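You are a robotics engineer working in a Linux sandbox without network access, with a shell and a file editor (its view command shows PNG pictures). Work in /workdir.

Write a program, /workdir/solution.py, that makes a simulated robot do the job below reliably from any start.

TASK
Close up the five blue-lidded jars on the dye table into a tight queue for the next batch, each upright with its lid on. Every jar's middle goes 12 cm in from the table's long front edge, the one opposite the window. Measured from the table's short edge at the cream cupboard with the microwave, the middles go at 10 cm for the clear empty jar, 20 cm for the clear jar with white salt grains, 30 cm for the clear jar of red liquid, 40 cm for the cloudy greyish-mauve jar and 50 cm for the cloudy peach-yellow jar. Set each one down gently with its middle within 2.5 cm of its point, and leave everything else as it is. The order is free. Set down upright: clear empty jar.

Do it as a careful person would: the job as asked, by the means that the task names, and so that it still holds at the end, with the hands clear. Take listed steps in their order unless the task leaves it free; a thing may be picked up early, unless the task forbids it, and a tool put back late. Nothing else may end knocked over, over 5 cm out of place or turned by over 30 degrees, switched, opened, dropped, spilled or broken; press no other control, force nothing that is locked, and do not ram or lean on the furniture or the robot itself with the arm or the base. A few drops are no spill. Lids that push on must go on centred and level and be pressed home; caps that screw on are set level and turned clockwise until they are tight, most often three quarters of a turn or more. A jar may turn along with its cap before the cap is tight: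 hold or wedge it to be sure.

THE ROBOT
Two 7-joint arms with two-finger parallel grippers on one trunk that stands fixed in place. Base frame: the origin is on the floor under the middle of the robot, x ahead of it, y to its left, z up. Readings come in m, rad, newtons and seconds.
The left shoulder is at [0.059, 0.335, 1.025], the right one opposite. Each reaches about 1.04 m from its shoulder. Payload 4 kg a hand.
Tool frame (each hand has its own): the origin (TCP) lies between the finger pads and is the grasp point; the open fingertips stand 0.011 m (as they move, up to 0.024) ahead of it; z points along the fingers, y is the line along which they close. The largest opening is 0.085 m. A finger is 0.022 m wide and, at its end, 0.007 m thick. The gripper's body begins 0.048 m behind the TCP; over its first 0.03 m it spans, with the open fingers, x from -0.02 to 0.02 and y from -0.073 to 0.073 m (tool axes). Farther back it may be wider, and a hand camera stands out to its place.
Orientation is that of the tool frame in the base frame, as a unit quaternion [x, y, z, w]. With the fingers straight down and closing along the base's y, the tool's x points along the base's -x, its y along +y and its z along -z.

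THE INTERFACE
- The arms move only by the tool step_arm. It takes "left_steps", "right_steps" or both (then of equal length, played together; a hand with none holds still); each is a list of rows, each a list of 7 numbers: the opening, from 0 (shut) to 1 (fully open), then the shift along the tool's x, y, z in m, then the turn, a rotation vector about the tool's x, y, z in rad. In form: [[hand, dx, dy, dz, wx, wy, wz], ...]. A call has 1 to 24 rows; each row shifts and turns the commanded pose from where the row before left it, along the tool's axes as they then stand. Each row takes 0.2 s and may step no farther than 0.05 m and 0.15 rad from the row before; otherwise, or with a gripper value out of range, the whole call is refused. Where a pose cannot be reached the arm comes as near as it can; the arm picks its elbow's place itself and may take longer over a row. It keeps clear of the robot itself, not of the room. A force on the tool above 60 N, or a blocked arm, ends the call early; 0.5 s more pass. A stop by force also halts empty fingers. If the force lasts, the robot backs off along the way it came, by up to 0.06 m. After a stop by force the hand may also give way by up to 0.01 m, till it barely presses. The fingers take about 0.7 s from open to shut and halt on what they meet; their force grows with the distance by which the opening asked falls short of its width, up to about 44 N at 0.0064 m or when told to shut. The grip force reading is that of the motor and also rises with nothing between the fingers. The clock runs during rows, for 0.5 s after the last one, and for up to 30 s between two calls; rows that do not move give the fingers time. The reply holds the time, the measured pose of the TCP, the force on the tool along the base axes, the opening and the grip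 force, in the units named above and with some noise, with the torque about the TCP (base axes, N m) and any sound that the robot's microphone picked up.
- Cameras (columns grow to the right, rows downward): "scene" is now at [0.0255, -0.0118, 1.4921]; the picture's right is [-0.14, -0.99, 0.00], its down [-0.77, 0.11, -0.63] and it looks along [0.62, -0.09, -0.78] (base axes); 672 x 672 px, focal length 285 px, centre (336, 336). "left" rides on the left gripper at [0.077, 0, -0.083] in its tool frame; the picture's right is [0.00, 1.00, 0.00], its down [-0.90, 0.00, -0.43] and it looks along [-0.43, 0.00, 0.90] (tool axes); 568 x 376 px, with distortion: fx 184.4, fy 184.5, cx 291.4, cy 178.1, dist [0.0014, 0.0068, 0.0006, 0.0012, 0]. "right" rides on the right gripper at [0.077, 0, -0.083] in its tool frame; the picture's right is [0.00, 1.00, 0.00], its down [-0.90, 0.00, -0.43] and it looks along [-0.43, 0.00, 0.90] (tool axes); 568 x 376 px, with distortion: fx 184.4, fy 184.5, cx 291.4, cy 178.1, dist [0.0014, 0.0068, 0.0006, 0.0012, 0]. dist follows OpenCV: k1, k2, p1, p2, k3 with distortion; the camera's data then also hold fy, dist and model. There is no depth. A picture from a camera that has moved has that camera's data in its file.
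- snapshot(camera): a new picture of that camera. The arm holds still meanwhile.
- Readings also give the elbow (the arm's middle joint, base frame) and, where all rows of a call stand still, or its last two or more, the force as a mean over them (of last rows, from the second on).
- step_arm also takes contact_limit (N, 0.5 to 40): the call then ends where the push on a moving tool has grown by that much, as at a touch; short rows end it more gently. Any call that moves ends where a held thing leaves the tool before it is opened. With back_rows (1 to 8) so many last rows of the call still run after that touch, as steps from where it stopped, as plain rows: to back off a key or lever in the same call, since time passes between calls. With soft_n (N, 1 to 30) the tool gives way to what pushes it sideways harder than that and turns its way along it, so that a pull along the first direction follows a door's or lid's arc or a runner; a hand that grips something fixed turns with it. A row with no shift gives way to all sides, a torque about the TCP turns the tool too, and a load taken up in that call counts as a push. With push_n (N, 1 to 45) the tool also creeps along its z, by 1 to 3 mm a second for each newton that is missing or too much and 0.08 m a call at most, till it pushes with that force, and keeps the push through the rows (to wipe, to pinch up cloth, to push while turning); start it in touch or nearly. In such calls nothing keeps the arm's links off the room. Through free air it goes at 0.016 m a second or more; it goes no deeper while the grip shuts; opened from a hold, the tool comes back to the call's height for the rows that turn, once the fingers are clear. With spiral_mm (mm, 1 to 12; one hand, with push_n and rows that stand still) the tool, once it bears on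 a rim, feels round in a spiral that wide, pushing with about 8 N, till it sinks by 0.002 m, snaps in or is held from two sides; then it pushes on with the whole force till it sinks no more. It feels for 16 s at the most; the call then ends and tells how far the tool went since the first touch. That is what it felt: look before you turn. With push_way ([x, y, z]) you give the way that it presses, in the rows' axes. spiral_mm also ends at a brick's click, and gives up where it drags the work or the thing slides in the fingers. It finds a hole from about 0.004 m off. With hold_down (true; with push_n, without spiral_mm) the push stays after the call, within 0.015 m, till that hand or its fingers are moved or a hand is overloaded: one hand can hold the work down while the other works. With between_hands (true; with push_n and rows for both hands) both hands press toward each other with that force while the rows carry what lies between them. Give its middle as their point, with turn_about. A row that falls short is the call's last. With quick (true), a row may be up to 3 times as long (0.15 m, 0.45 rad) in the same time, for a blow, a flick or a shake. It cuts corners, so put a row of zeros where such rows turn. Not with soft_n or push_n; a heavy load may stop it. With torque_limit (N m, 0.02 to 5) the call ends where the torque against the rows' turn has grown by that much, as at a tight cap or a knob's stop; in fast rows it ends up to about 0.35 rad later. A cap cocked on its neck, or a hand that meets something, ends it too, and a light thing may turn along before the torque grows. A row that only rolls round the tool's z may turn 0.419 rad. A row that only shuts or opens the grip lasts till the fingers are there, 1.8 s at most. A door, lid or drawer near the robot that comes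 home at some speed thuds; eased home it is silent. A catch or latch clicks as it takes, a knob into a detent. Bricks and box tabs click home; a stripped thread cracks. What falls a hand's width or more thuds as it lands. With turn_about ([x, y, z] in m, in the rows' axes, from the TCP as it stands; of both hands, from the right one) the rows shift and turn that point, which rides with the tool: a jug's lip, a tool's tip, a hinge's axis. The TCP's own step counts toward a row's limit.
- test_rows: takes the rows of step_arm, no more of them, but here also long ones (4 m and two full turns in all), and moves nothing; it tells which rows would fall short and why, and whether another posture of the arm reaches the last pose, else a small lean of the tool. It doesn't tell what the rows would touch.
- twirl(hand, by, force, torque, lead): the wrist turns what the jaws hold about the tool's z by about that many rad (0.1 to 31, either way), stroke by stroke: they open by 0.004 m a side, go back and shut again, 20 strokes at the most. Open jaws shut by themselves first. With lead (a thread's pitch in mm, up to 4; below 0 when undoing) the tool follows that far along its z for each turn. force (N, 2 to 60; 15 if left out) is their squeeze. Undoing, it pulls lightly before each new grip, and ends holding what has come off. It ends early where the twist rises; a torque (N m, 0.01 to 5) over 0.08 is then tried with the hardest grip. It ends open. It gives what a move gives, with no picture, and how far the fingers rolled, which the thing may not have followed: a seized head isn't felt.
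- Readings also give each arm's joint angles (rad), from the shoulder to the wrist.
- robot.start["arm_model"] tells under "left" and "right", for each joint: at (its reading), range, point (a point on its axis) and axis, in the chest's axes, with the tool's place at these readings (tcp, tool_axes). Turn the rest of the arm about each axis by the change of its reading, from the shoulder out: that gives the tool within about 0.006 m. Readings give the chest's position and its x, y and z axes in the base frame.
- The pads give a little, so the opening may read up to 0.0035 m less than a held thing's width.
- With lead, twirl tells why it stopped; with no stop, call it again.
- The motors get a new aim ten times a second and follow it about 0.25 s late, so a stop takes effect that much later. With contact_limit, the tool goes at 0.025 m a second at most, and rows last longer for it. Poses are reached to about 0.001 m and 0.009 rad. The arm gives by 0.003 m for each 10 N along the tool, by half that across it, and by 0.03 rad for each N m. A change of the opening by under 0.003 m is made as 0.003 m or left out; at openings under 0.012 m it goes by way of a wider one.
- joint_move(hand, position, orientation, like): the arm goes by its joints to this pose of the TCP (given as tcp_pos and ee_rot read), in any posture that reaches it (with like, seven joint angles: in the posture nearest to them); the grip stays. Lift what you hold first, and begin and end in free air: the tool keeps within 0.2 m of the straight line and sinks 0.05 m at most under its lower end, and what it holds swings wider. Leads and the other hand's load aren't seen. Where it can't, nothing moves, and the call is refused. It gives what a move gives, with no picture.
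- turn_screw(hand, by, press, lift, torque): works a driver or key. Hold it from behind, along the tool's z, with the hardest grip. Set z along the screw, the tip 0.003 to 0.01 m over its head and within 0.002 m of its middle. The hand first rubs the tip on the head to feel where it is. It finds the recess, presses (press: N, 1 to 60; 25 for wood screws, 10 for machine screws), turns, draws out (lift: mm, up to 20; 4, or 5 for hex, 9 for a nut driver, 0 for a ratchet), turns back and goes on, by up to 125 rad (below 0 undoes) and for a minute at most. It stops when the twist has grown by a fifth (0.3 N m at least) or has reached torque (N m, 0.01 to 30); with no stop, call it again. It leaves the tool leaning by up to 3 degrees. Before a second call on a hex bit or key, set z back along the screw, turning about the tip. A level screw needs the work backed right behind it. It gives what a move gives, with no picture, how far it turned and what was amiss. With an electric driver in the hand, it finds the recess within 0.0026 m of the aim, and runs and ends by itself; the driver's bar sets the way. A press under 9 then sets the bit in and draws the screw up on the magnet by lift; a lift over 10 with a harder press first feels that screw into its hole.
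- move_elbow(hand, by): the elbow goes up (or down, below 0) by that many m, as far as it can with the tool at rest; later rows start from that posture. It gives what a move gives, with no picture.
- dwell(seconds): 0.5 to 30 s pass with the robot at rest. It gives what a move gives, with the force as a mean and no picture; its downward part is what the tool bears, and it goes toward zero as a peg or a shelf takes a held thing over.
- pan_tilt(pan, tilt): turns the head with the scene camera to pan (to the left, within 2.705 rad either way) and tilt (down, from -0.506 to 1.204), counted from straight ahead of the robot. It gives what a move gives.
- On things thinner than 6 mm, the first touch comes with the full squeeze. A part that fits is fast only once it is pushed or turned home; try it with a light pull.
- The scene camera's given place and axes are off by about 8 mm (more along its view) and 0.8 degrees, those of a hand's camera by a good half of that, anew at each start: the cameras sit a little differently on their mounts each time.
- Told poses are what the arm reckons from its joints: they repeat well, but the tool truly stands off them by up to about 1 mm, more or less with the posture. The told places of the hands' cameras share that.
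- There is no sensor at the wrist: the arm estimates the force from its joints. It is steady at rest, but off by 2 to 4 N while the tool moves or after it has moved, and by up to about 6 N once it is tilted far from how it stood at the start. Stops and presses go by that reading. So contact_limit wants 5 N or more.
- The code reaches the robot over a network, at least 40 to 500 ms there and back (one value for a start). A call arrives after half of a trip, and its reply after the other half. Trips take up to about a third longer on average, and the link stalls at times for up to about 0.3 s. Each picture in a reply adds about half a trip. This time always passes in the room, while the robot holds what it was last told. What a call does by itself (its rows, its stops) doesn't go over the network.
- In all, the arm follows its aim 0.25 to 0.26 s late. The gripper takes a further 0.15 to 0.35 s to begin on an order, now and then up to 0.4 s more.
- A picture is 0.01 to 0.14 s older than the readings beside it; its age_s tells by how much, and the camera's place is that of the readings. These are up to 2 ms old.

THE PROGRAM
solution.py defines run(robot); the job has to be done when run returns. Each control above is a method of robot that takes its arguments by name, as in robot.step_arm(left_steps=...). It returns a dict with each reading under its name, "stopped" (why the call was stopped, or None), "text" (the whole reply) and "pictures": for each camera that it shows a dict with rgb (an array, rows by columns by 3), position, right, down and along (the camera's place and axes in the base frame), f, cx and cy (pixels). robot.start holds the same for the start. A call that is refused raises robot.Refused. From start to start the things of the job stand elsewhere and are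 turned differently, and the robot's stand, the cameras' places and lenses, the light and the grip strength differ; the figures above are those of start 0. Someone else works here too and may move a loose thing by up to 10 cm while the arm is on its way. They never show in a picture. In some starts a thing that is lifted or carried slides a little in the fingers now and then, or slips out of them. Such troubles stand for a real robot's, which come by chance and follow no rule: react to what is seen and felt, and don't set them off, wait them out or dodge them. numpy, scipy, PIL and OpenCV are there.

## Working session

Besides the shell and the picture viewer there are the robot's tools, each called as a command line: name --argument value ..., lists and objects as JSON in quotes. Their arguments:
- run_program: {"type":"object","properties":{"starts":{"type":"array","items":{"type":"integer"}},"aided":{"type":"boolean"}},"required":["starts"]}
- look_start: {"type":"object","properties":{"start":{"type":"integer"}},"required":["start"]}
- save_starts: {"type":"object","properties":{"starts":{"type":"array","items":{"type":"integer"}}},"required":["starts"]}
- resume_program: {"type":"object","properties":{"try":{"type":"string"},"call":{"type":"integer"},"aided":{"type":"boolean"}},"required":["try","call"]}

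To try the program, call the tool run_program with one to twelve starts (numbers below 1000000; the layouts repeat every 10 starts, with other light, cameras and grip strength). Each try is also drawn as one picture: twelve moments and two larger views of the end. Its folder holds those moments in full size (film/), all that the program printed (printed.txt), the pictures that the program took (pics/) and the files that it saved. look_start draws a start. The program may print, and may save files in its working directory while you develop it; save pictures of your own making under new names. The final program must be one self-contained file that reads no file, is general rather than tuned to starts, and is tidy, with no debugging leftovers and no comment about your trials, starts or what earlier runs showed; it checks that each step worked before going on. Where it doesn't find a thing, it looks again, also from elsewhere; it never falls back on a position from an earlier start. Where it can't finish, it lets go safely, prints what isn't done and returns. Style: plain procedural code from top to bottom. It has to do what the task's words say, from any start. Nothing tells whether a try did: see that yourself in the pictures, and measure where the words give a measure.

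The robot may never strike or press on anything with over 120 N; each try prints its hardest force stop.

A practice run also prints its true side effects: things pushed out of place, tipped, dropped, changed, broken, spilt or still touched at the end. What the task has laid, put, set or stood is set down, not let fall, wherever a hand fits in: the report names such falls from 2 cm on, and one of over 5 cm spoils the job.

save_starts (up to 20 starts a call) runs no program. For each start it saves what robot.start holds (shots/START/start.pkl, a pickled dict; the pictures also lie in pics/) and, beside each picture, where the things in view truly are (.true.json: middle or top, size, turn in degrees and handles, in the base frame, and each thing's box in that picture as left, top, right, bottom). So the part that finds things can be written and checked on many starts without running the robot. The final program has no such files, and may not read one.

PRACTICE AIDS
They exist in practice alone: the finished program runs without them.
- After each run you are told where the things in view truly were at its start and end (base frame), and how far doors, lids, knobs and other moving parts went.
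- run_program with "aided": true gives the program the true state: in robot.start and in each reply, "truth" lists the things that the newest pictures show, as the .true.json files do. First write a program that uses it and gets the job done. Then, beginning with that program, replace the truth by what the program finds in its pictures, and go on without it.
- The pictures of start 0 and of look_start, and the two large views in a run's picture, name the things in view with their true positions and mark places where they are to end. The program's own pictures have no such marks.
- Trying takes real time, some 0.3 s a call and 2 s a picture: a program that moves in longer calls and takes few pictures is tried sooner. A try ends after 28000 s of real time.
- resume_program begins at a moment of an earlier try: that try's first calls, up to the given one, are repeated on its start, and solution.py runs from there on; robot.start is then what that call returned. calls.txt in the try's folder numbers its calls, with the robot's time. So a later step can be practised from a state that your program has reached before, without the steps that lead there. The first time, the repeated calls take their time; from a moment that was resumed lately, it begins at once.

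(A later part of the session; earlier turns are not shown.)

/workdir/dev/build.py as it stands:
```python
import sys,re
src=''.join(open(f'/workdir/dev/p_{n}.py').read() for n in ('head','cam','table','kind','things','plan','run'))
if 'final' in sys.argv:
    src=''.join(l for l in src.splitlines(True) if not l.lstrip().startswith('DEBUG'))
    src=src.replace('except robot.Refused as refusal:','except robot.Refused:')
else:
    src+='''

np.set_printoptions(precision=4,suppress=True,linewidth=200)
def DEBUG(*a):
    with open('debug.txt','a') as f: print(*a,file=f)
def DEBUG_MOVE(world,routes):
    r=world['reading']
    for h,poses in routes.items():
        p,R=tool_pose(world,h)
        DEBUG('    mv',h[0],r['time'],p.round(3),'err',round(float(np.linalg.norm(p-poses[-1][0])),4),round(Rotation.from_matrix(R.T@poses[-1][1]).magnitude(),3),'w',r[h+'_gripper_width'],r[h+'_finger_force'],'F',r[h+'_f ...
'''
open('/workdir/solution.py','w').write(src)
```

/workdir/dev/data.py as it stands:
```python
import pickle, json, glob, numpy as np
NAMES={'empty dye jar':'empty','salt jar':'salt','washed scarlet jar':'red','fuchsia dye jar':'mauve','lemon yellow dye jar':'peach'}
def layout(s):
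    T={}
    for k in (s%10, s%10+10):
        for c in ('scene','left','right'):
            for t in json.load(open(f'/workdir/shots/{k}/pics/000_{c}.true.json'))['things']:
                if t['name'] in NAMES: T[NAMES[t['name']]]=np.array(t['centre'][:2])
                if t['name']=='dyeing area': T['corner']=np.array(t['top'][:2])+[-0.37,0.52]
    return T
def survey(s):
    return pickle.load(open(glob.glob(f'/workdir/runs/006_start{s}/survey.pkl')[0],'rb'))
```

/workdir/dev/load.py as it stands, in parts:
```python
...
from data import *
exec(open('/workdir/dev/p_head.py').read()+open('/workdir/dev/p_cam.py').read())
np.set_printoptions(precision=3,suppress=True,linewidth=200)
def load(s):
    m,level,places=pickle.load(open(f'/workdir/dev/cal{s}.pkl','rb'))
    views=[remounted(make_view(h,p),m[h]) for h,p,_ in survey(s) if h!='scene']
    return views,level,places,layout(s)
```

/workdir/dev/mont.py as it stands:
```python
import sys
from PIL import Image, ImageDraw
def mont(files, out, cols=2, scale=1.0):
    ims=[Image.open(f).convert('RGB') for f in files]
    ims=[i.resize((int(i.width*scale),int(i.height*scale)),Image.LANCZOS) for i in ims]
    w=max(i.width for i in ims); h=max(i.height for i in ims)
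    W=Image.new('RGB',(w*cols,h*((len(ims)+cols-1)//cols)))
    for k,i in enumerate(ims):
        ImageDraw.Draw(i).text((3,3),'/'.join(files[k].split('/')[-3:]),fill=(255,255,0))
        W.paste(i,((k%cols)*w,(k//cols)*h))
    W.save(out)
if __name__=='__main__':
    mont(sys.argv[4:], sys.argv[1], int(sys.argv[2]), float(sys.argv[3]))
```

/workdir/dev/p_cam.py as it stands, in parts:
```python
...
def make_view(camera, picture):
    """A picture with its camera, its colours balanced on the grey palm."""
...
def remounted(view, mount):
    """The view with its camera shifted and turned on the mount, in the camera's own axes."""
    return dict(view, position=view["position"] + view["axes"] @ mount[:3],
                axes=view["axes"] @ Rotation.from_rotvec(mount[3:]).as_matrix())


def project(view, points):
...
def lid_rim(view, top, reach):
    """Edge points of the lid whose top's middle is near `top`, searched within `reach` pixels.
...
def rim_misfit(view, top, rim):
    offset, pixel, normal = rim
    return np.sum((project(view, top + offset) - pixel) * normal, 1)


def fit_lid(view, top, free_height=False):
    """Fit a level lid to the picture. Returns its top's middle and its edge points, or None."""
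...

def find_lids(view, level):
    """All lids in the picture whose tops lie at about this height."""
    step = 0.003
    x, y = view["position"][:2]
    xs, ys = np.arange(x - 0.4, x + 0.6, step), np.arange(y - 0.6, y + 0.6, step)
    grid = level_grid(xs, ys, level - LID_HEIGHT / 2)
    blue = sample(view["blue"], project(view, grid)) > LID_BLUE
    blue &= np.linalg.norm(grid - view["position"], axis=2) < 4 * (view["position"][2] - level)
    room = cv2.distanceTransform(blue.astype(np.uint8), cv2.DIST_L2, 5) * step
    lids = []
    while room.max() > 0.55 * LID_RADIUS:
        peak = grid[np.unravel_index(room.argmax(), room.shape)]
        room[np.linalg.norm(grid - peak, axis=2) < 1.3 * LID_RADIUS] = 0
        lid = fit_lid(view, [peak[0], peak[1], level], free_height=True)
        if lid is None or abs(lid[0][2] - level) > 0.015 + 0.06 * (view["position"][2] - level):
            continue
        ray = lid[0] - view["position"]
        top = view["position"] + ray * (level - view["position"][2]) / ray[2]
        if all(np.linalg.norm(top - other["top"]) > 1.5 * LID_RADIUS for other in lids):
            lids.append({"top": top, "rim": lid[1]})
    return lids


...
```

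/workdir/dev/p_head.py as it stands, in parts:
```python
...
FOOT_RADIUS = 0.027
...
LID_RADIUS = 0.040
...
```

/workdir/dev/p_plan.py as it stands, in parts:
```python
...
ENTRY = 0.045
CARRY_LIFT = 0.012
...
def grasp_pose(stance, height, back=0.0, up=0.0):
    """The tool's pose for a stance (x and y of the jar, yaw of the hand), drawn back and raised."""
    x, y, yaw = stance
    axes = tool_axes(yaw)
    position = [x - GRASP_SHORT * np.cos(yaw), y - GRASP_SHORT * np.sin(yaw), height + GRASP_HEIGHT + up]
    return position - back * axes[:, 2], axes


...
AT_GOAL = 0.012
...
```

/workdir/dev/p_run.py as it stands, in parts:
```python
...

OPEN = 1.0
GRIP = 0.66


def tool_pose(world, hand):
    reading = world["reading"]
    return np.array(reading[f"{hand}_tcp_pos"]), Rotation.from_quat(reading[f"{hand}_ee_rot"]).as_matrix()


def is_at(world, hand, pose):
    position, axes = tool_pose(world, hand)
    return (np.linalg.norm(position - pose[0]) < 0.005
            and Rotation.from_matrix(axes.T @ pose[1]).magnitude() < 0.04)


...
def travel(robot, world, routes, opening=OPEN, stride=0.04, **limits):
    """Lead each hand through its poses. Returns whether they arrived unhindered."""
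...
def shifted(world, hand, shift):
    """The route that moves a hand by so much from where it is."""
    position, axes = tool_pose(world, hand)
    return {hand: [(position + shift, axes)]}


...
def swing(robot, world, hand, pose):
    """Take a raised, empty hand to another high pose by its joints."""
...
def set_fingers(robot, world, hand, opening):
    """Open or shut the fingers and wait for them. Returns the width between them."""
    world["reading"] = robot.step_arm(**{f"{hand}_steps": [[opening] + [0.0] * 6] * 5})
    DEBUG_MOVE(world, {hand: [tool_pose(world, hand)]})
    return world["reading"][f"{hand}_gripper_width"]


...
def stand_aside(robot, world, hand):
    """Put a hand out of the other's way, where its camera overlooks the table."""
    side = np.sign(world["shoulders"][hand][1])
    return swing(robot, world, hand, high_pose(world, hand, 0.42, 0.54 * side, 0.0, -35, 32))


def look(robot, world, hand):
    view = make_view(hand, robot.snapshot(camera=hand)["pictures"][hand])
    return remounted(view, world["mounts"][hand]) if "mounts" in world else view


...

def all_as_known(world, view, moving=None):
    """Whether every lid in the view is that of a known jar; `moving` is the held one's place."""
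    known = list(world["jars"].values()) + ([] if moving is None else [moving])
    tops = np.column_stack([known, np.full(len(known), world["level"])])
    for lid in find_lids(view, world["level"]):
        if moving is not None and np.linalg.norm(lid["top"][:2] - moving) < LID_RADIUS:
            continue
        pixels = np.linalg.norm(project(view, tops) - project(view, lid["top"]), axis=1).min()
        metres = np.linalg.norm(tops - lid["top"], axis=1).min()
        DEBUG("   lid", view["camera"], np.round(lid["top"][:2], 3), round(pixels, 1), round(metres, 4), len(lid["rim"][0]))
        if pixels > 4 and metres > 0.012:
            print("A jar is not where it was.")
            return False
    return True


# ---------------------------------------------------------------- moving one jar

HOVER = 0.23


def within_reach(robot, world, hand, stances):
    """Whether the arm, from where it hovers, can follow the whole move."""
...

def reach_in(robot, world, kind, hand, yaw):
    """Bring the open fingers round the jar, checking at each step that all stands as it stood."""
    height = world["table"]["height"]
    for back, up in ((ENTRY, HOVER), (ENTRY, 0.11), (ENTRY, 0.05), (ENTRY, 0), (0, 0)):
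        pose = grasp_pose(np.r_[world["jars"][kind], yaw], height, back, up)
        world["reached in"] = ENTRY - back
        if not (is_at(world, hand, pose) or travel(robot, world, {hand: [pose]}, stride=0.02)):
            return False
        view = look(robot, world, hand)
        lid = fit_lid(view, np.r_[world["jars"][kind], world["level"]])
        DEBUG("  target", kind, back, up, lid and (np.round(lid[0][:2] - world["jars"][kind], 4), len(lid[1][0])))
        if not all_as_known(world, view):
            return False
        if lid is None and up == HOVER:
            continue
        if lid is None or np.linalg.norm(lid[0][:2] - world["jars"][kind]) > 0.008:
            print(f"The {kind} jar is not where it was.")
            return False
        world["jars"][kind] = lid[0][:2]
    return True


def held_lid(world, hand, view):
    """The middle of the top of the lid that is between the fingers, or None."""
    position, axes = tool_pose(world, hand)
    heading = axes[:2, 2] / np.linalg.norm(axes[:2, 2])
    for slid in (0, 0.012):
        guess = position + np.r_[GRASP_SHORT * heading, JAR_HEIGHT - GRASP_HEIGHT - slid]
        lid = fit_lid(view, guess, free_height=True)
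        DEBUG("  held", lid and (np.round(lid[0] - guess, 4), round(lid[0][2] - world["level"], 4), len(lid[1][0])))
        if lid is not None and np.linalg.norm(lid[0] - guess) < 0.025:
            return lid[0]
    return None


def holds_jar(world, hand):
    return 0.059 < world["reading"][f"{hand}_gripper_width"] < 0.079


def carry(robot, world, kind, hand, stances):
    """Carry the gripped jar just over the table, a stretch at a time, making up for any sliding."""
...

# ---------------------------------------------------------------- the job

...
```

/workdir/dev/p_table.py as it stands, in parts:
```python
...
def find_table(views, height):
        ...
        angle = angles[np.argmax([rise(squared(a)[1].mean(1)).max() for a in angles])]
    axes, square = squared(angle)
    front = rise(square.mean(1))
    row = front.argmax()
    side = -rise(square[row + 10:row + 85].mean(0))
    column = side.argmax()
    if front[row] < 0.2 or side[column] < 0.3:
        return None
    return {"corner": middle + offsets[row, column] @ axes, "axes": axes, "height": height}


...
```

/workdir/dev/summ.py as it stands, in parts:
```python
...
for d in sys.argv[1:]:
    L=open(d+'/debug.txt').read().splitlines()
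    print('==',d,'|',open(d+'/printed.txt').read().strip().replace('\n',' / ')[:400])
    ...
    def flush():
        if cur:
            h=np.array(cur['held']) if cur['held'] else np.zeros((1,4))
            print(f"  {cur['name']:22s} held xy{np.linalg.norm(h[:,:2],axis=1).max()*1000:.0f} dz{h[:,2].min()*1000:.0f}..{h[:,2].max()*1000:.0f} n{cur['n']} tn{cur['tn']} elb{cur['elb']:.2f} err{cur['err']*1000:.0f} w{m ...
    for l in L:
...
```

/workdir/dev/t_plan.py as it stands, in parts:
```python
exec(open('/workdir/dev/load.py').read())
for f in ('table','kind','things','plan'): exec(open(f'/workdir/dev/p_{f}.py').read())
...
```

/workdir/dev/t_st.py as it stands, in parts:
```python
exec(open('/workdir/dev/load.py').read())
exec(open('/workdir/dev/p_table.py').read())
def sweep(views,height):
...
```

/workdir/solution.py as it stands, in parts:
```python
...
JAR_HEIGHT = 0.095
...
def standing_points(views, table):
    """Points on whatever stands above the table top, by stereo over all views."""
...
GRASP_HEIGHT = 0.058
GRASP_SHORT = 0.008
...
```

run_program --starts '[6,7,8,9]'

```text
start 6: the program ran to its end; ended at 322 s after 204 calls; force stops 0; side effects: none; picture: runs/010_start6/film.png
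truly, at the start (base frame, m): empty dye jar middle [0.801, 0.28, 0.846], turned 148.0 degrees; dyeing area top [0.91, -0.14, 0.8], turned -90.0 degrees; salt jar middle [0.836, -0.145, 0.846], turned 71.0 degrees; washed scarlet jar middle [0.794, 0.071, 0.846], turned 80.0 degrees; fuchsia dye jar middle [0.676, -0.184, 0.846], turned 48.0 degrees; lemon yellow dye jar middle [0.651, -0.339, 0.846], turned -90.0 degrees; jar lid middle [0.676, -0.184, 0.888], turned 48.0 degrees; jar lid middle [0.651, -0.339, 0.888], turned -90.0 degrees; jar lid middle [0.801, 0.28, 0.888], turned 148.0 degrees; yellow dye bottle middle [0.802, -0.267, 0.885], turned -90.0 degrees; jar lid middle [0.836, -0.145, 0.888], turned 71.0 degrees; fuchsia dye bottle middle [0.806, -0.336, 0.885], turned -90.0 degrees; jar lid middle [0.794, 0.071, 0.888], turned 80.0 degrees; turquoise dye bottle middle [0.86, -0.295, 0.885], turned -90.0 degrees; round dye tub middle [0.696, -0.501, 0.846], turned -80.0 degrees; pink cloth bundle middle [0.696, -0.502, 0.834]
truly, at the end (base frame, m): empty dye jar middle [0.652, 0.278, 0.846], turned 148.0 degrees; dyeing area top [0.91, -0.14, 0.8], turned -90.0 degrees; salt jar middle [0.651, 0.177, 0.846], turned 146.0 degrees; washed scarlet jar middle [0.654, 0.078, 0.846], turned 80.0 degrees; fuchsia dye jar middle [0.654, -0.021, 0.846], turned 63.0 degrees; lemon yellow dye jar middle [0.653, -0.122, 0.846], turned -30.0 degrees; round dye tub middle [0.696, -0.501, 0.846], turned -80.0 degrees; pink cloth bundle middle [0.696, -0.502, 0.834]; jar lid middle [0.652, 0.278, 0.888], turned 148.0 degrees
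All five jars stand in the queue.

start 7: the program ran to its end; ended at 299 s after 202 calls; force stops 0; side effects: none; picture: runs/010_start7/film.png
truly, at the start (base frame, m): empty dye jar middle [0.757, 0.264, 0.846], turned -159.0 degrees; dyeing area top [0.91, -0.19, 0.8], turned -90.0 degrees; salt jar middle [0.776, -0.176, 0.846], turned 94.0 degrees; washed scarlet jar middle [0.782, 0.074, 0.846], turned -65.0 degrees; fuchsia dye jar middle [0.641, -0.192, 0.846], turned 107.0 degrees; lemon yellow dye jar middle [0.625, -0.374, 0.846], turned 141.0 degrees; jar lid middle [0.641, -0.192, 0.888], turned 107.0 degrees; jar lid middle [0.625, -0.374, 0.888], turned 141.0 degrees; jar lid middle [0.776, -0.176, 0.888], turned 94.0 degrees; yellow dye bottle middle [0.802, -0.317, 0.885], turned -90.0 degrees; nozzle cap middle [0.806, -0.387, 0.982], turned -90.0 degrees; fuchsia dye bottle middle [0.806, -0.387, 0.885], turned -90.0 degrees; turquoise dye bottle middle [0.86, -0.345, 0.885], turned -90.0 degrees; round dye tub middle [0.696, -0.551, 0.846], turned -80.0 degrees; pink cloth bundle middle [0.696, -0.552, 0.834]; jar lid middle [0.782, 0.074, 0.888], turned -65.0 degrees
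truly, at the end (base frame, m): empty dye jar middle [0.652, 0.227, 0.846], turned -160.0 degrees; dyeing area top [0.91, -0.19, 0.8], turned -90.0 degrees; salt jar middle [0.654, 0.127, 0.846], turned -176.0 degrees; washed scarlet jar middle [0.647, 0.024, 0.846], turned -96.0 degrees; fuchsia dye jar middle [0.653, -0.072, 0.846], turned 107.0 degrees; lemon yellow dye jar middle [0.654, -0.172, 0.846], turned 140.0 degrees; round dye tub middle [0.696, -0.551, 0.846], turned -80.0 degrees; pink cloth bundle middle [0.696, -0.552, 0.834]; red nozzle tip middle [0.806, -0.387, 1.003], turned -90.0 degrees; nozzle cap middle [0.806, -0.387, 0.982], turned -90.0 degrees
All five jars stand in the queue.

start 8: the program ran to its end; ended at 287 s after 203 calls; force stops 0; side effects: none; picture: runs/010_start8/film.png
truly, at the start (base frame, m): empty dye jar middle [0.831, 0.232, 0.846], turned -133.0 degrees; dyeing area top [0.91, -0.19, 0.8], turned -90.0 degrees; salt jar middle [0.827, -0.157, 0.846], turned 103.0 degrees; washed scarlet jar middle [0.8, 0.056, 0.846], turned -90.0 degrees; fuchsia dye jar middle [0.686, -0.21, 0.846], turned 46.0 degrees; lemon yellow dye jar middle [0.663, -0.389, 0.846], turned -178.0 degrees; jar lid middle [0.686, -0.21, 0.888], turned 46.0 degrees; jar lid middle [0.663, -0.389, 0.888], turned -178.0 degrees; nozzle cap middle [0.802, -0.317, 0.982], turned -90.0 degrees
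truly, at the end (base frame, m): empty dye jar middle [0.651, 0.231, 0.846], turned -133.0 degrees; dyeing area top [0.91, -0.19, 0.8], turned -90.0 degrees; salt jar middle [0.653, 0.131, 0.846], turned 178.0 degrees; washed scarlet jar middle [0.651, 0.03, 0.846], turned -90.0 degrees; fuchsia dye jar middle [0.651, -0.07, 0.846], turned 46.0 degrees; lemon yellow dye jar middle [0.651, -0.169, 0.846], turned -118.0 degrees; round dye tub middle [0.696, -0.551, 0.846], turned -80.0 degrees; pink cloth bundle middle [0.696, -0.552, 0.834]; red nozzle tip middle [0.806, -0.387, 1.003], turned -90.0 degrees; nozzle cap middle [0.806, -0.387, 0.982], turned -90.0 degrees
All five jars stand in the queue.

start 9: the program ran to its end; ended at 353 s after 199 calls; force stops 0; side effects: none; picture: runs/010_start9/film.png
truly, at the start (base frame, m): empty dye jar middle [0.809, 0.238, 0.846], turned -77.0 degrees; dyeing area top [0.91, -0.19, 0.8], turned -90.0 degrees; salt jar middle [0.839, -0.141, 0.846], turned -149.0 degrees; washed scarlet jar middle [0.803, 0.094, 0.846], turned -116.0 degrees; fuchsia dye jar middle [0.664, -0.17, 0.846], turned 164.0 degrees; lemon yellow dye jar middle [0.707, -0.336, 0.846], turned -78.0 degrees; jar lid middle [0.664, -0.17, 0.888], turned 164.0 degrees; jar lid middle [0.707, -0.336, 0.888], turned -78.0 degrees; nozzle cap middle [0.802, -0.317, 0.982], turned -90.0 degrees; nozzle cap middle [0.806, -0.387, 0.982], turned -90.0 degrees; yellow dye bottle middle [0.802, -0.317, 0.885], turned -90.0 degrees; fuchsia dye bottle middle [0.806, -0.387, 0.885], turned -90.0 degrees; nozzle cap middle [0.86, -0.346, 0.982], turned -90.0 degrees; jar lid middle [0.839, -0.141, 0.888], turned -149.0 degrees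; round dye tub middle [0.696, -0.551, 0.846], turned -80.0 degrees; pink cloth bundle middle [0.696, -0.552, 0.834]
truly, at the end (base frame, m): empty dye jar middle [0.652, 0.229, 0.846], turned -77.0 degrees; dyeing area top [0.91, -0.19, 0.8], turned -90.0 degrees; salt jar middle [0.651, 0.128, 0.846], turned -74.0 degrees; washed scarlet jar middle [0.652, 0.029, 0.846], turned -146.0 degrees; fuchsia dye jar middle [0.652, -0.073, 0.846], turned 164.0 degrees; lemon yellow dye jar middle [0.653, -0.172, 0.846], turned -78.0 degrees; round dye tub middle [0.696, -0.551, 0.846], turned -80.0 degrees; pink cloth bundle middle [0.696, -0.552, 0.834]; red nozzle tip middle [0.806, -0.387, 1.003], turned -90.0 degrees; nozzle cap middle [0.806, -0.387, 0.982], turned -90.0 degrees
All five jars stand in the queue.
```

```bash
cd /workdir; cat > dev/moved.py <<'EOF'
import sys,re; sys.path.insert(0,'/workdir/dev')
from data import *
for d in sys.argv[1:]:
    s=int(d.split('start')[-1]); T=layout(s)
    l=[l for l in open(d+'/debug.txt') if l.startswith('jars')][0]
    array=np.array
    J=eval(l[5:l.rindex('}')+1])
    print(s,' '.join(f"{k[0]}{np.linalg.norm(J[k]-T[k])*1000:.0f}" for k in J))
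EOF
python3 dev/moved.py runs/008* runs/009* runs/010*; python3 dev/summ.py runs/010* | cut -c1-150; python3 - <<'EOF'
from PIL import Image
import glob
ds=sorted(glob.glob('/workdir/runs/008*')+glob.glob('/workdir/runs/009*')+glob.glob('/workdir/runs/010*'))
W=Image.new('RGB',(1320,5*200))
for i,d in enumerate(ds):
    s=int(d.split('start')[-1])
    a=Image.open(f'/workdir/shots/{s}/pics/000_scene.png').crop((130,150,640,420)).resize((330,175))
    f=Image.open(sorted(glob.glob(d+'/film/*'))[-1]); k=f.size[0]/672
    b=f.crop([int(v*k) for v in (130,150,640,420)]).resize((330,175))
    W.paste(a,(660*(i%2),200*(i//2))); W.paste(b,(660*(i%2)+330,200*(i//2)))
W.save('/tmp/m.png')
EOF
```

```text
0 m1 s1 r1 p1 e1
1 r2 s2 e2 m2 p2
2 m1 s1 r1 e2 p1
3 m2 p2 r1 s2 e1
4 m1 s0 r0 p0 e1
5 m2 p2 e2 r2 s2
6 m1 r1 s1 e1 p1
7 r2 s3 m2 e2 p2
8 r1 s0 m1 e1 p1
9 r1 m1 s1 e1 p1
== runs/010_start6 | All five jars stand in the queue.
   groups [18, 17, 17, 14, 14]
   plan 0.012 True [
  empty left 46.8        held xy1 dz-2..-1 n50 tn52 elb1.27 err2 w0.0684-0.0684 F7 
  salt left 110.8        held xy3 dz0..1 n47 tn60 elb1.08 err2 w0.0688-0.0688 F8 
  red right 153.0        held xy2 dz-2..-1 n50 tn52 elb1.21 err1 w0.0676-0.0676 F4 
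  mauve right 199.9      held xy2 dz-2..-1 n49 tn51 elb1.30 err2 w0.0688-0.0688 F3 
  peach right 230.4      held xy1 dz-2..-1 n48 tn60 elb1.30 err2 w0.0688-0.0688 F4 
   groups [18, 18, 16, 14, 10]
== runs/010_start7 | All five jars stand in the queue.
   groups [17, 17, 16, 14, 11]
   plan 0.012 True [
  empty left 41.4        held xy0 dz0..1 n55 tn59 elb1.28 err3 w0.0684-0.0684 F7 
  salt left 98.1         held xy2 dz-1..-0 n54 tn58 elb1.19 err3 w0.0679-0.0679 F6 
  red right 140.1        held xy7 dz-13..0 n41 tn59 elb1.21 err2 w0.0676-0.0691 F4 
  mauve right 189.5      held xy1 dz-1..-0 n48 tn52 elb1.30 err2 w0.0676-0.0676 F3 
  peach right 218.6      held xy2 dz-1..0 n48 tn55 elb1.30 err2 w0.0684-0.0684 F3 
   groups [18, 18, 16, 15, 12]
== runs/010_start8 | All five jars stand in the queue.
   groups [17, 17, 15, 13, 11]
   plan 0.012 True [
  empty left 39.7        held xy1 dz-2..-1 n54 tn57 elb1.25 err2 w0.0688-0.0688 F7 
  salt left 99.5         held xy3 dz-2..0 n49 tn57 elb1.10 err2 w0.0688-0.0688 F6 
  red right 132.6        held xy2 dz-1..-0 n48 tn52 elb1.22 err2 w0.0688-0.0688 F5 
  mauve right 177.9      held xy1 dz-2..-2 n48 tn51 elb1.30 err1 w0.0691-0.0691 F5 
  peach right 204.0      held xy2 dz-2..-1 n47 tn60 elb1.30 err2 w0.0688-0.0688 F4 
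   groups [18, 18, 16, 15, 12]
== runs/010_start9 | All five jars stand in the queue.
   groups [17, 16, 16, 14, 14]
   plan 0.012 True [
  empty left 49.1        held xy1 dz-1..0 n54 tn56 elb1.26 err1 w0.0687-0.0687 F5 
  salt left 118.7        held xy2 dz-2..-0 n50 tn60 elb1.07 err1 w0.0679-0.0679 F4 
  red right 163.4        held xy2 dz-2..-0 n51 tn60 elb1.19 err2 w0.0679-0.0679 F5 
  mauve right 221.4      held xy2 dz-3..-2 n48 tn53 elb1.30 err1 w0.0684-0.0684 F6 
  peach right 257.3      held xy2 dz-2..-2 n48 tn53 elb1.29 err2 w0.0684-0.0684 F6 
   groups [18, 18, 16, 15, 12]
```

View /tmp/m.png

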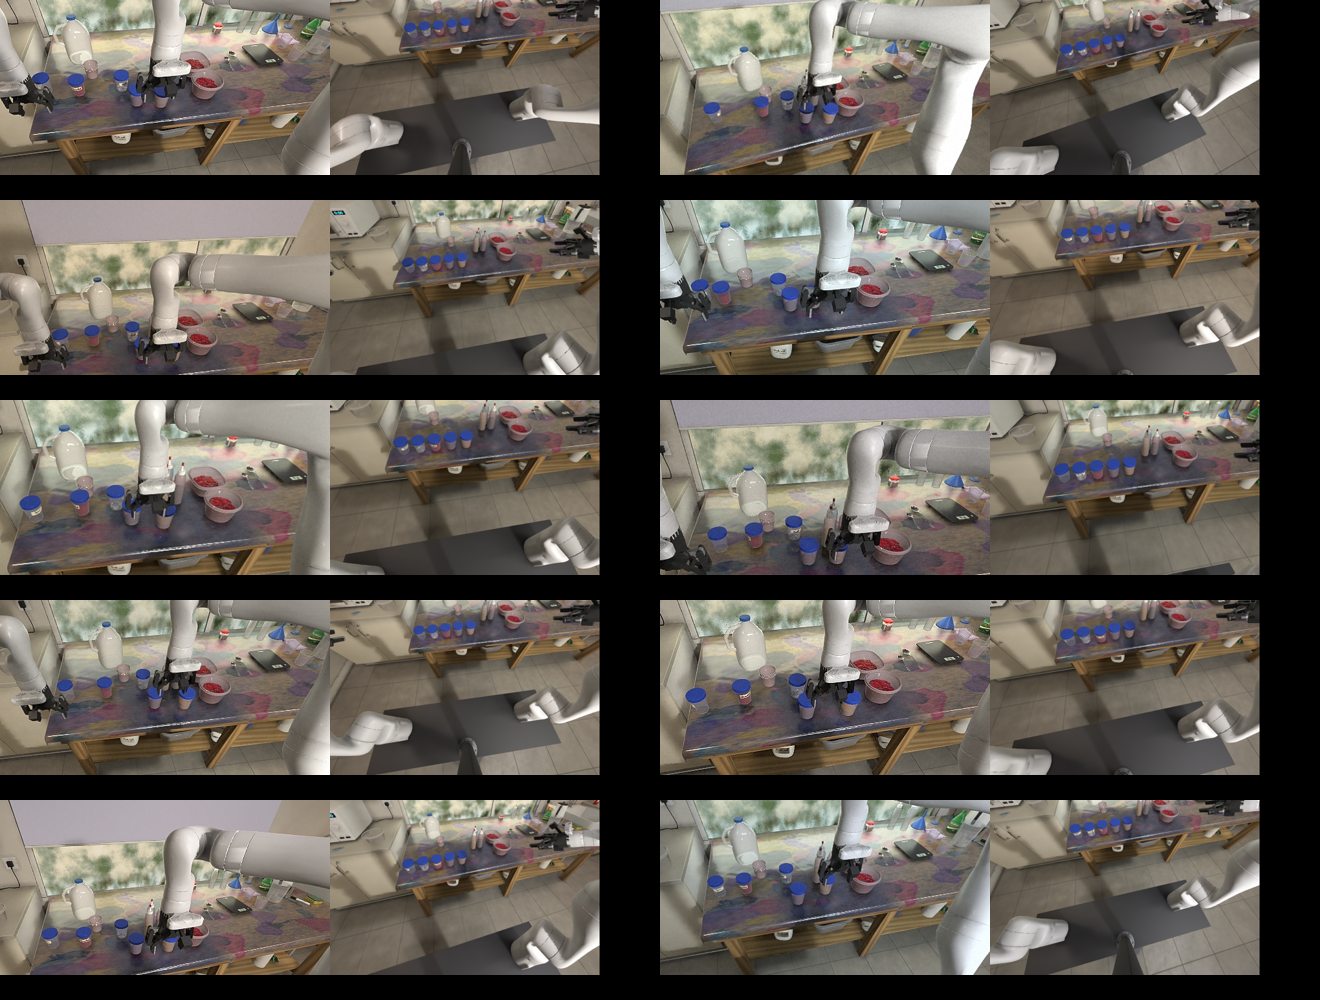

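```bash
cd /workdir; awk '/MOVE red/{f=1} /MOVE mauve/{f=0} f' runs/010_start7/debug.txt | grep -E ' mv |held|placed' | sed -E 's/ q .*//; s/np.float64//' | cut -c1-120 | tail -22; grep -n -i -E 'snapshot|step_arm' runs/010_start7/calls.txt | sed -n '88,112p' | cut -c1-100; ls runs/010_start7/pics | wc -l
```

```text
    mv l 148.6 [0.42  0.54  1.129] err 0.0006 0.003 w 0.0852 0.0 F [0.4, 1.2, 1.9]
    mv r 163.0 [0.759 0.032 1.106] err 0.0004 0.003 w 0.0852 0.1 F [0.5, -0.8, -0.9]
    mv r 165.5 [0.759 0.032 0.986] err 0.0005 0.004 w 0.0852 0.1 F [-0.1, 1.4, -1.4]
    mv r 167.1 [0.759 0.032 0.927] err 0.0009 0.003 w 0.0852 0.1 F [1.1, 0.7, -1.0]
    mv r 168.6 [0.759 0.033 0.876] err 0.001 0.003 w 0.0852 0.1 F [1.3, -0.3, -1.1]
    mv r 170.8 [0.78  0.066 0.857] err 0.0018 0.007 w 0.0852 0.1 F [-0.2, -0.2, -1.7]
    mv r 173.4 [0.78  0.066 0.857] err 0.0 0.0 w 0.0676 32.1 F [-0.4, -0.9, -1.9]
    mv r 174.4 [0.78  0.066 0.869] err 0.0009 0.006 w 0.0676 31.4 F [2.5, -0.4, -3.0]
  held (array([0.0013, 0.0006, 0.0002]), (0.0115), 59)
    mv r 177.8 [0.709 0.03  0.869] err 0.0014 0.005 w 0.0691 31.9 F [0.8, 1.0, -2.9]
  held (array([ 0.0016,  0.0005, -0.0117]), (-0.0001), 47)
    mv r 179.1 [0.708 0.031 0.882] err 0.0009 0.003 w 0.0691 32.0 F [0.5, 0.7, -3.6]
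    mv r 181.3 [0.647 0.024 0.882] err 0.0006 0.002 w 0.0691 31.9 F [-1.7, 0.3, -3.7]
  held (array([ 0.0021, -0.0002, -0.0127]), (0.0116), 41)
  held (array([ 0.0018, -0.0004, -0.0129]), (0.0114), 42)
    mv r 183.4 [0.647 0.024 0.869] err 0.0013 0.002 w 0.0691 31.9 F [-1.5, 0.4, -0.7]
  held (array([ 0.0018, -0.0001, -0.0122]), (-0.0001), 46)
    mv r 185.6 [0.647 0.024 0.868] err 0.0 0.0 w 0.0852 0.0 F [0.0, -0.3, -1.6]
  held (array([-0.0056, -0.0049, -0.0117]), (-0.0007), 60)
    mv r 187.1 [0.611 0.003 0.887] err 0.0006 0.0 w 0.0852 0.0 F [-1.3, -0.1, -1.5]
    mv r 189.5 [0.612 0.004 1.106] err 0.0012 0.005 w 0.0852 0.1 F [-1.1, -0.7, -2.0]
placed red True True [-0.006  -0.0051]
98:98 168.6 s step_arm
99:99 168.7 s snapshot
100:100 170.8 s step_arm
101:101 170.9 s snapshot
102:102 171.1 s snapshot
103:103 173.4 s step_arm
104:104 174.4 s step_arm
105:105 174.5 s snapshot
106:106 177.8 s step_arm
107:107 177.9 s snapshot
108:108 179.1 s step_arm
109:109 181.3 s step_arm
110:110 181.4 s snapshot
111:111 181.7 s snapshot
112:112 183.4 s step_arm
113:113 183.5 s snapshot
114:114 185.6 s step_arm
115:115 185.7 s snapshot
116:116 187.1 s step_arm
117:117 187.2 s snapshot
118:118 189.5 s step_arm
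121:121 194.3 s snapshot
122:122 196.3 s step_arm
123:123 196.4 s snapshot
124:124 197.8 s step_arm
212
```

```bash
cd /workdir/runs/010_start7; ls pics | grep png | sed -n '52,64p' | tr '\n' ' '; python3 ../../dev/mont.py /tmp/m.png 3 0.75 $(ls pics/*.png | grep -E '/(105|107|110|113|115|117)_')
```

```text
115_right.png 117_right.png 119_right.png 120_left.png 124_right.png 126_right.png 129_right.png 130_right.png 133_right.png 135_right.png 137_right.png 142_right.png 144_right.png 
```

View /tmp/m.png

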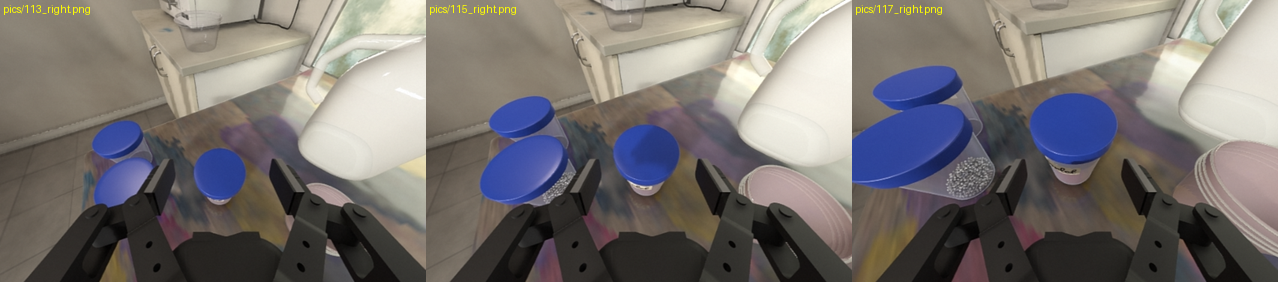

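```bash
cd /workdir/runs/010_start7; python3 ../../dev/mont.py /tmp/m.png 3 0.75 $(ls pics/*.png | grep -E '/(124|126|129|133|135|137)_')
```

```text
(no output)
```

View /tmp/m.png

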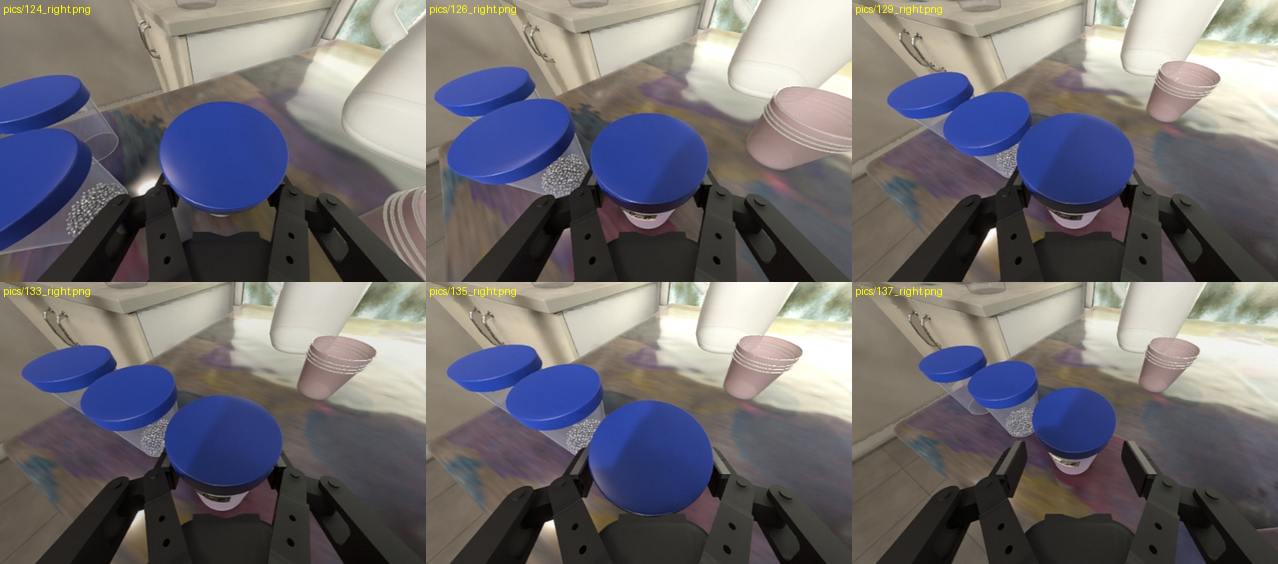

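```bash
cd /workdir; python3 - <<'EOF'
s=open('dev/p_cam.py').read()
a=s.index('def find_lids')
s=s[:a]+'''def fit_leaning_lid(view, top):
    """Fit a lid that need not be level. Returns its top's middle and its lean as a rotation, or None."""
    def levelled(p):
        turn = Rotation.from_rotvec([p[3], p[4], 0]).inv()
        return dict(view, position=p[:3] + turn.apply(view["position"] - p[:3]), axes=turn.as_matrix() @ view["axes"])

    p = np.r_[top, 0.0, 0.0]
    for reach in (30, 12, 6, 2):
        rim = lid_rim(levelled(p), p[:3], reach)
        if len(rim[0]) < 30:
            return None
        p = least_squares(lambda q: np.r_[rim_misfit(levelled(q), q[:3], rim), 0.5 * reach * q[3:]], p,
                          loss="cauchy", f_scale=max(0.7, 0.15 * reach), x_scale=[0.001] * 3 + [0.02] * 2).x
    if np.sum(np.abs(rim_misfit(levelled(p), p[:3], rim)) < 2) < 30:
        return None
    return p[:3], np.r_[p[3:], 0]


'''+s[a:]
open('dev/p_cam.py','w').write(s)
EOF
python3 dev/build.py; cat runs/010_start7/pics/126_right.json | cut -c1-600; cat > dev/t_tilt.py <<'EOF'
import sys,json,glob,re; sys.path.insert(0,'/workdir')
from solution import *
from PIL import Image
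def pic(f):
    j=json.load(open(f[:-4]+'.json')); j['rgb']=np.array(Image.open(f).convert('RGB')); return j
for d in sys.argv[1:]:
    t=open(d+'/debug.txt').read(); m=re.search(r"\{'left': array.*?\}",t,re.S).group(0); array=np.array; mounts=eval(m)
    out=[]
    for f in sorted(glob.glob(d+'/pics/*_[lr]*.png')):
        h=f[:-4].split('_')[-1]; p=pic(f)
        if not 0.94<p['position'][2]<0.995: continue
        v=make_view(h,p)
        axes=v['axes']@np.array([[0,1,0],[-.9,0,-.43],[-.43,0,.9]]); tcp=v['position']-axes@[0.077,0,-0.083]
        v=remounted(v,mounts[h]); hd=axes[:2,2]/np.linalg.norm(axes[:2,2])
        g=tcp+np.r_[GRASP_SHORT*hd,JAR_HEIGHT-GRASP_HEIGHT]
        r=fit_leaning_lid(v,g)
        n=f.split('/')[-1][:3]
        if r is None: out.append(n+':-'); continue
        if np.linalg.norm(r[0]-g)>0.03: continue
        up=Rotation.from_rotvec(r[1]).apply([0,0,1])
        out.append(f"{n}:{np.degrees(up[:2]@hd):.0f}/{np.degrees(up[:2]@axes[:2,1]):.0f}"+(f"({(r[0]-g)[:2]@hd*1000:.0f},{(r[0]-g)[2]*1000:.0f})" if np.linalg.norm(r[0]-g)>0.004 else ''))
    print(d,' '.join(out))
EOF
python3 dev/t_tilt.py runs/010_start7 runs/009_start1 runs/009_start5
```

```text
{"position": [0.6782, -0.0003, 0.9732], "right": [0.705, -0.7092, -0.0008], "down": [-0.5456, -0.5417, -0.6394], "along": [0.453, 0.4513, -0.7688], "f": 184.4, "cx": 291.4, "cy": 178.1, "fy": 184.5, "dist": [0.0014, 0.0068, 0.0006, 0.0012, 0], "model": "radial", "age_s": 0.045}
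runs/010_start7 048:- 050:-0/-0 055:-1/-0 057:-1/-0 059:-1/-0 060:-1/-0 063:-1/-0 065:-1/-0 067:- 079:- 082:1/0 086:1/0 089:-0/0 091:-0/1 093:-0/1 096:-1/0 097:-1/-0 099:-1/-0 101:-1/-0 103:- 117:- 119:-0/-0 124:-0/0 126:11/-1(7,-10) 129:12/1(9,-11) 130:12/1(8,-10) 133:11/0(9,-11) 135:-1/-1(-8,-12) 148:- 150:-0/0 154:-1/1 157:-1/1 159:-1/1 160:-1/0 162:-1/1 164:-1/0 166:- 177:- 180:-0/-0 184:-1/0 186:-1/-0 188:-1/0 189:-1/0 191:-1/0 194:-1/0 196:-
runs/009_start1 049:- 051:-0/-0 056:0/0 058:2/0 061:1/0 062:1/0 064:-0/0 067:-1/0 069:- 081:- 083:-0/0 087:2/1 090:0/-0 093:0/0 095:1/0 097:0/0 098:1/0 101:0/0 103:-0/1 105:- 117:- 120:1/0 124:1/-0 126:1/1 129:0/-0 130:-0/0 132:0/0 134:-0/0 136:- 150:- 152:-1/0 156:-0/1 159:-1/0 161:-0/0 163:-1/-0 164:-1/-0 166:-1/-0 169:-1/-0 171:- 182:- 184:-1/-0 188:-1/0 191:-1/1 193:-0/-1 195:2/-0(4,6) 197:2/-0(4,6) 199:2/-0(4,6) 202:-1/0(0,5) 204:-
runs/009_start5 049:- 051:-0/-0 056:0/-0 058:2/-0 061:1/0 063:2/0 065:1/1 068:0/1(2,4) 070:- 083:- 086:-1/0 090:-1/0 092:-0/-0 095:0/0 096:-0/0 098:-0/0 101:-1/0 103:- 116:- 118:-1/-0 122:-0/-0 125:0/0 127:2/1 129:1/0 130:1/0 132:1/1 135:1/1 137:- 148:- 150:1/0 154:1/0 157:1/1 159:-0/-0 160:-0/-0 162:-0/-0 164:-0/-0 166:- 177:- 179:1/1 184:0/1 186:2/-0 188:0/0 191:2/0 193:2/-1 194:1/-0 196:2/0 198:2/1 200:- 211:- 213:-0/1 217:1/0 220:-0/1 222:-1/1 223:-0/1 225:-1/1 227:-0/1 229:-
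```

```bash
cd /workdir; cat > dev/t_moved.py <<'EOF'
import sys,json,glob,re; sys.path.insert(0,'/workdir')
from solution import *
from PIL import Image
def pic(f):
    j=json.load(open(f[:-4]+'.json')); j['rgb']=np.array(Image.open(f).convert('RGB')); return j
array=np.array
for d in sys.argv[1:]:
    t=open(d+'/debug.txt').read(); mounts=eval(re.search(r"\{'left': array.*?\}",t,re.S).group(0))
    table=eval(re.search(r"\{'corner'.*?\}",t,re.S).group(0).replace('\n',''))
    J=[eval(l[5:l.rindex('}')+1]) for l in t.splitlines() if l.startswith('jars')]
    fs=[f for f in sorted(glob.glob(d+'/pics/*_[lr]*.png')) if '/000_' not in f]
    P=[]
    for part,j in ((fs[:18],J[0]),(fs[-18:],J[-1])):
        views=[remounted(make_view(f[:-4].split('_')[-1],pic(f)),mounts[f[:-4].split('_')[-1]]) for f in part]
        p=standing_points(views,table)
        for q in j.values(): p=p[np.linalg.norm(p[:,:2]-q,axis=1)>0.052]
        P.append(p[:,:2])
    out=[]
    for a,b in ((0,1),(1,0)):
        q=P[a][KDTree(P[b]).query(P[a])[0]>0.025]
        out.append(f"{len(q)}/{len(P[a])} "+(str(np.unique(np.round(q/0.05)*0.05,axis=0).round(2).tolist()) if len(q)>8 else ''))
    print(d,' | '.join(out),flush=True)
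EOF
python3 dev/t_moved.py runs/008* runs/009* runs/010*
```

```text
runs/008_start0 0/3355  | 7/3361 
runs/009_start1 8/3165  | 0/3091 
runs/009_start2 3/2727  | 0/2689 
runs/009_start3 7/3130  | 9/3443 [[0.95, -0.05], [0.95, -0.0]]
runs/009_start4 5/3169  | 0/2897 
runs/009_start5 1/3146  | 6/3266 
runs/010_start6 7/3157  | 11/3143 [[1.0, 0.05], [1.05, 0.05], [1.05, 0.1]]
runs/010_start7 3/3508  | 0/3505 
runs/010_start8 1/3630  | 0/3782 
runs/010_start9 11/3394 [[0.6, -0.3], [0.85, -0.25], [0.85, -0.2], [0.9, -0.25]] | 6/3378 
```

```bash
cd /workdir; python3 - <<'EOF'
s=open('dev/p_table.py').read()
s=s.replace('''    return {"corner": middle + offsets[row, column] @ axes, "axes": axes, "height": height}''',
'''    corner = middle + (offsets[row, column] + [rounded_rim / 2, rounded_rim / 6]) @ axes
    return {"corner": corner, "axes": axes, "height": height}''')
open('dev/p_table.py','w').write(s)

s=open('dev/p_run.py').read()
s=s.replace("OPEN = 1.0\nGRIP = 0.66\n","OPEN = 1.0\nLOOSE = 0.93\nGRIP = 0.66\n")
a=s.index('def all_as_known'); b=s.index('# ---------------------------------------------------------------- moving one jar')
s=s[:a]+'''def all_as_known(world, views, held=None):
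    """Whether every lid in these views is that of a known jar or the one held at this place."""
    tops = np.array([np.r_[place, world["level"]] for place in world["jars"].values()])
    for view in views:
        for lid in find_lids(view, world["level"]):
            pixel = project(view, lid["top"])
            if held is not None:
                size = LID_RADIUS * view["focal"][0] / np.linalg.norm(held - view["position"])
                if np.linalg.norm(project(view, held) - pixel) < size:
                    continue
            pixels = np.linalg.norm(project(view, tops) - pixel, axis=1).min()
            metres = np.linalg.norm(tops - lid["top"], axis=1).min()
            DEBUG("   lid", view["camera"], np.round(lid["top"][:2], 3), round(pixels, 1), round(metres, 4), len(lid["rim"][0]))
            if pixels > 4 and metres > 0.012:
                print("A jar is not where it was.")
                return False
    return True


'''+s[b:]
a=s.index('def reach_in'); b=s.index('# ---------------------------------------------------------------- the job')
s=s[:a]+'''def reach_in(robot, world, kind, hand, yaw):
    """Bring the open fingers round the jar, checking at each step that all stands as it stood."""
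    height = world["table"]["height"]
    for back, up in ((ENTRY, HOVER), (ENTRY, 0.11), (ENTRY, 0.05), (ENTRY, 0), (0, 0)):
        pose = grasp_pose(np.r_[world["jars"][kind], yaw], height, back, up)
        world["reached in"] = back < ENTRY
        if not (is_at(world, hand, pose) or travel(robot, world, {hand: [pose]}, stride=0.02)):
            return False
        views = [look(robot, world, camera) for camera in (other_hand(hand), hand)]
        lid = fit_lid(views[1], np.r_[world["jars"][kind], world["level"]])
        DEBUG("  target", kind, back, up, lid and (np.round(lid[0][:2] - world["jars"][kind], 4), len(lid[1][0])))
        if not all_as_known(world, views):
            return False
        if lid is None and up == HOVER:
            continue
        if lid is None or np.linalg.norm(lid[0][:2] - world["jars"][kind]) > 0.008:
            print(f"The {kind} jar is not where it was.")
            return False
        world["jars"][kind] = lid[0][:2]
    return True


def jar_in_hand(robot, world, hand):
    """Look at the jar between the fingers. Returns how it sits there, or None."""
    view = look(robot, world, hand)
    position, axes = tool_pose(world, hand)
    heading = axes[:2, 2] / np.linalg.norm(axes[:2, 2])
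    seat = position + np.r_[GRASP_SHORT * heading, JAR_HEIGHT - GRASP_HEIGHT]
    for ahead, down in ((0, 0), (0.008, 0.012), (-0.012, 0.012)):
        lid = fit_leaning_lid(view, seat + np.r_[ahead * heading, -down])
        DEBUG("  held", lid and (np.round(lid[0] - seat, 4), round(np.degrees(np.linalg.norm(lid[1])), 1), 0))
        if lid is not None and np.linalg.norm(lid[0] - seat) < 0.03:
            top, lean = lid[0], np.linalg.norm(lid[1])
            foot = top - Rotation.from_rotvec(lid[1]).apply([0, 0, JAR_HEIGHT])
            return {"view": view, "top": top, "place": foot[:2] if lean > SLIGHT_LEAN else top[:2],
                    "above": foot[2] - FOOT_RADIUS * np.sin(lean) - world["table"]["height"],
                    "slid": lean > SLIGHT_LEAN or np.linalg.norm(top - seat) > 0.008}
    return None


def holds_jar(world, hand):
    return 0.059 < world["reading"][f"{hand}_gripper_width"] < 0.079


def set_down(robot, world, hand):
    """Lower the held jar slowly until it stands on the table."""
    for attempt in range(3):
        if not holds_jar(world, hand):
            return
        jar = jar_in_hand(robot, world, hand)
        above = jar["above"] if jar else tool_pose(world, hand)[0][2] - world["table"]["height"] - GRASP_HEIGHT
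        if above < (0.002 if attempt else 0.0):
            return
        travel(robot, world, shifted(world, hand, [0, 0, -above - 0.002]), GRIP, stride=0.003, contact_limit=6)


def grip_anew(robot, world, hand, yaw):
    """Stand a jar that has slid on the table, take it properly and lift it again."""
    set_down(robot, world, hand)
    set_fingers(robot, world, hand, LOOSE)
    jar = jar_in_hand(robot, world, hand)
    if jar is None:
        return False
    pose = grasp_pose(np.r_[jar["place"], yaw], world["table"]["height"])
    if not travel(robot, world, {hand: [pose]}, LOOSE, stride=0.006):
        return False
    set_fingers(robot, world, hand, GRIP)
    return holds_jar(world, hand) and travel(robot, world, shifted(world, hand, [0, 0, CARRY_LIFT]), GRIP)


def carry(robot, world, kind, hand, stances):
    """Carry the gripped jar just over the table, checking it and its way after each stretch."""
    for stretch in [stances[:1]] + np.array_split(stances[1:], len(stances) // 9 + 1):
        poses = [grasp_pose(stance, world["table"]["height"], up=CARRY_LIFT) for stance in stretch]
        arrived = travel(robot, world, {hand: poses}, GRIP, stride=0.016)
        jar = jar_in_hand(robot, world, hand)
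        if arrived and jar and jar["slid"]:
            print(f"The {kind} jar has slid; gripping it anew.")
            jar = grip_anew(robot, world, hand, stretch[-1, 2]) and jar_in_hand(robot, world, hand)
        if not (arrived and jar and holds_jar(world, hand)):
            print(f"The {kind} jar is not safely held.")
            return False
        world["jars"][kind] = jar["place"]
        if not all_as_known(world, [jar["view"], look(robot, world, other_hand(hand))], jar["top"]):
            return False
    offset = stances[-1, :2] - jar["place"]
    return np.linalg.norm(offset) < 0.003 or travel(robot, world, shifted(world, hand, np.r_[offset, 0]), GRIP, 0.01)


def withdraw(robot, world, kind, hand):
    """Open the hand, draw it back from the jar and raise it. Returns whether the jar was seen standing."""
    standing = False
    if world["reached in"]:
        set_fingers(robot, world, hand, OPEN)
        jar = jar_in_hand(robot, world, hand)
        travel(robot, world, shifted(world, hand, -ENTRY * tool_pose(world, hand)[1][:, 2]), stride=0.015)
        lid = jar and fit_lid(look(robot, world, hand), np.r_[jar["place"], world["level"]])
        if lid:
            world["jars"][kind], standing = lid[0][:2], True
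    rise_by = grasp_pose((0, 0, 0), world["table"]["height"], ENTRY, HOVER)[0][2] - tool_pose(world, hand)[0][2]
    travel(robot, world, shifted(world, hand, [0, 0, rise_by]), stride=0.03)
    return standing


def move_jar(robot, world, kind, hand, stances):
    """Make one planned move. Returns whether it went as planned; the hand ends open and raised."""
    hover = grasp_pose(stances[0], world["table"]["height"], ENTRY, HOVER)
    ready = stand_aside(robot, world, other_hand(hand)) and swing(robot, world, hand, hover)
    world["last used first"] = hand, other_hand(hand)
    if not (ready and within_reach(robot, world, hand, stances)):
        print(f"The {hand} arm cannot make the move with the {kind} jar.")
        world["barred"].add((kind, hand))
        return False
    carried = False
    if reach_in(robot, world, kind, hand, stances[0, 2]):
        set_fingers(robot, world, hand, GRIP)
        if holds_jar(world, hand):
            stances = np.vstack([np.r_[world["jars"][kind], stances[0, 2]], stances[1:]])
            carried = carry(robot, world, kind, hand, stances)
            set_down(robot, world, hand)
    standing = withdraw(robot, world, kind, hand)
    DEBUG("placed", kind, carried, standing, np.round(world["jars"][kind] - stances[-1, :2], 4))
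    return carried and standing and np.linalg.norm(world["jars"][kind] - stances[-1, :2]) < AT_GOAL


'''+s[b:]
s=s.replace("HOVER = 0.23\n","HOVER = 0.23\nSLIGHT_LEAN = np.radians(5)\n")
s=s.replace('''def tool_pose(world, hand):''','''def other_hand(hand):
    return "right" if hand == "left" else "left"


def tool_pose(world, hand):''')
open('dev/p_run.py','w').write(s)
s=open('dev/summ.py').read()
s=s.replace(" n{cur['n']}"," lean{h[:,3].max():.0f}")
open('dev/summ.py','w').write(s)
EOF
python3 dev/build.py; python3 -c "import solution"
```

```text
(no output)
```

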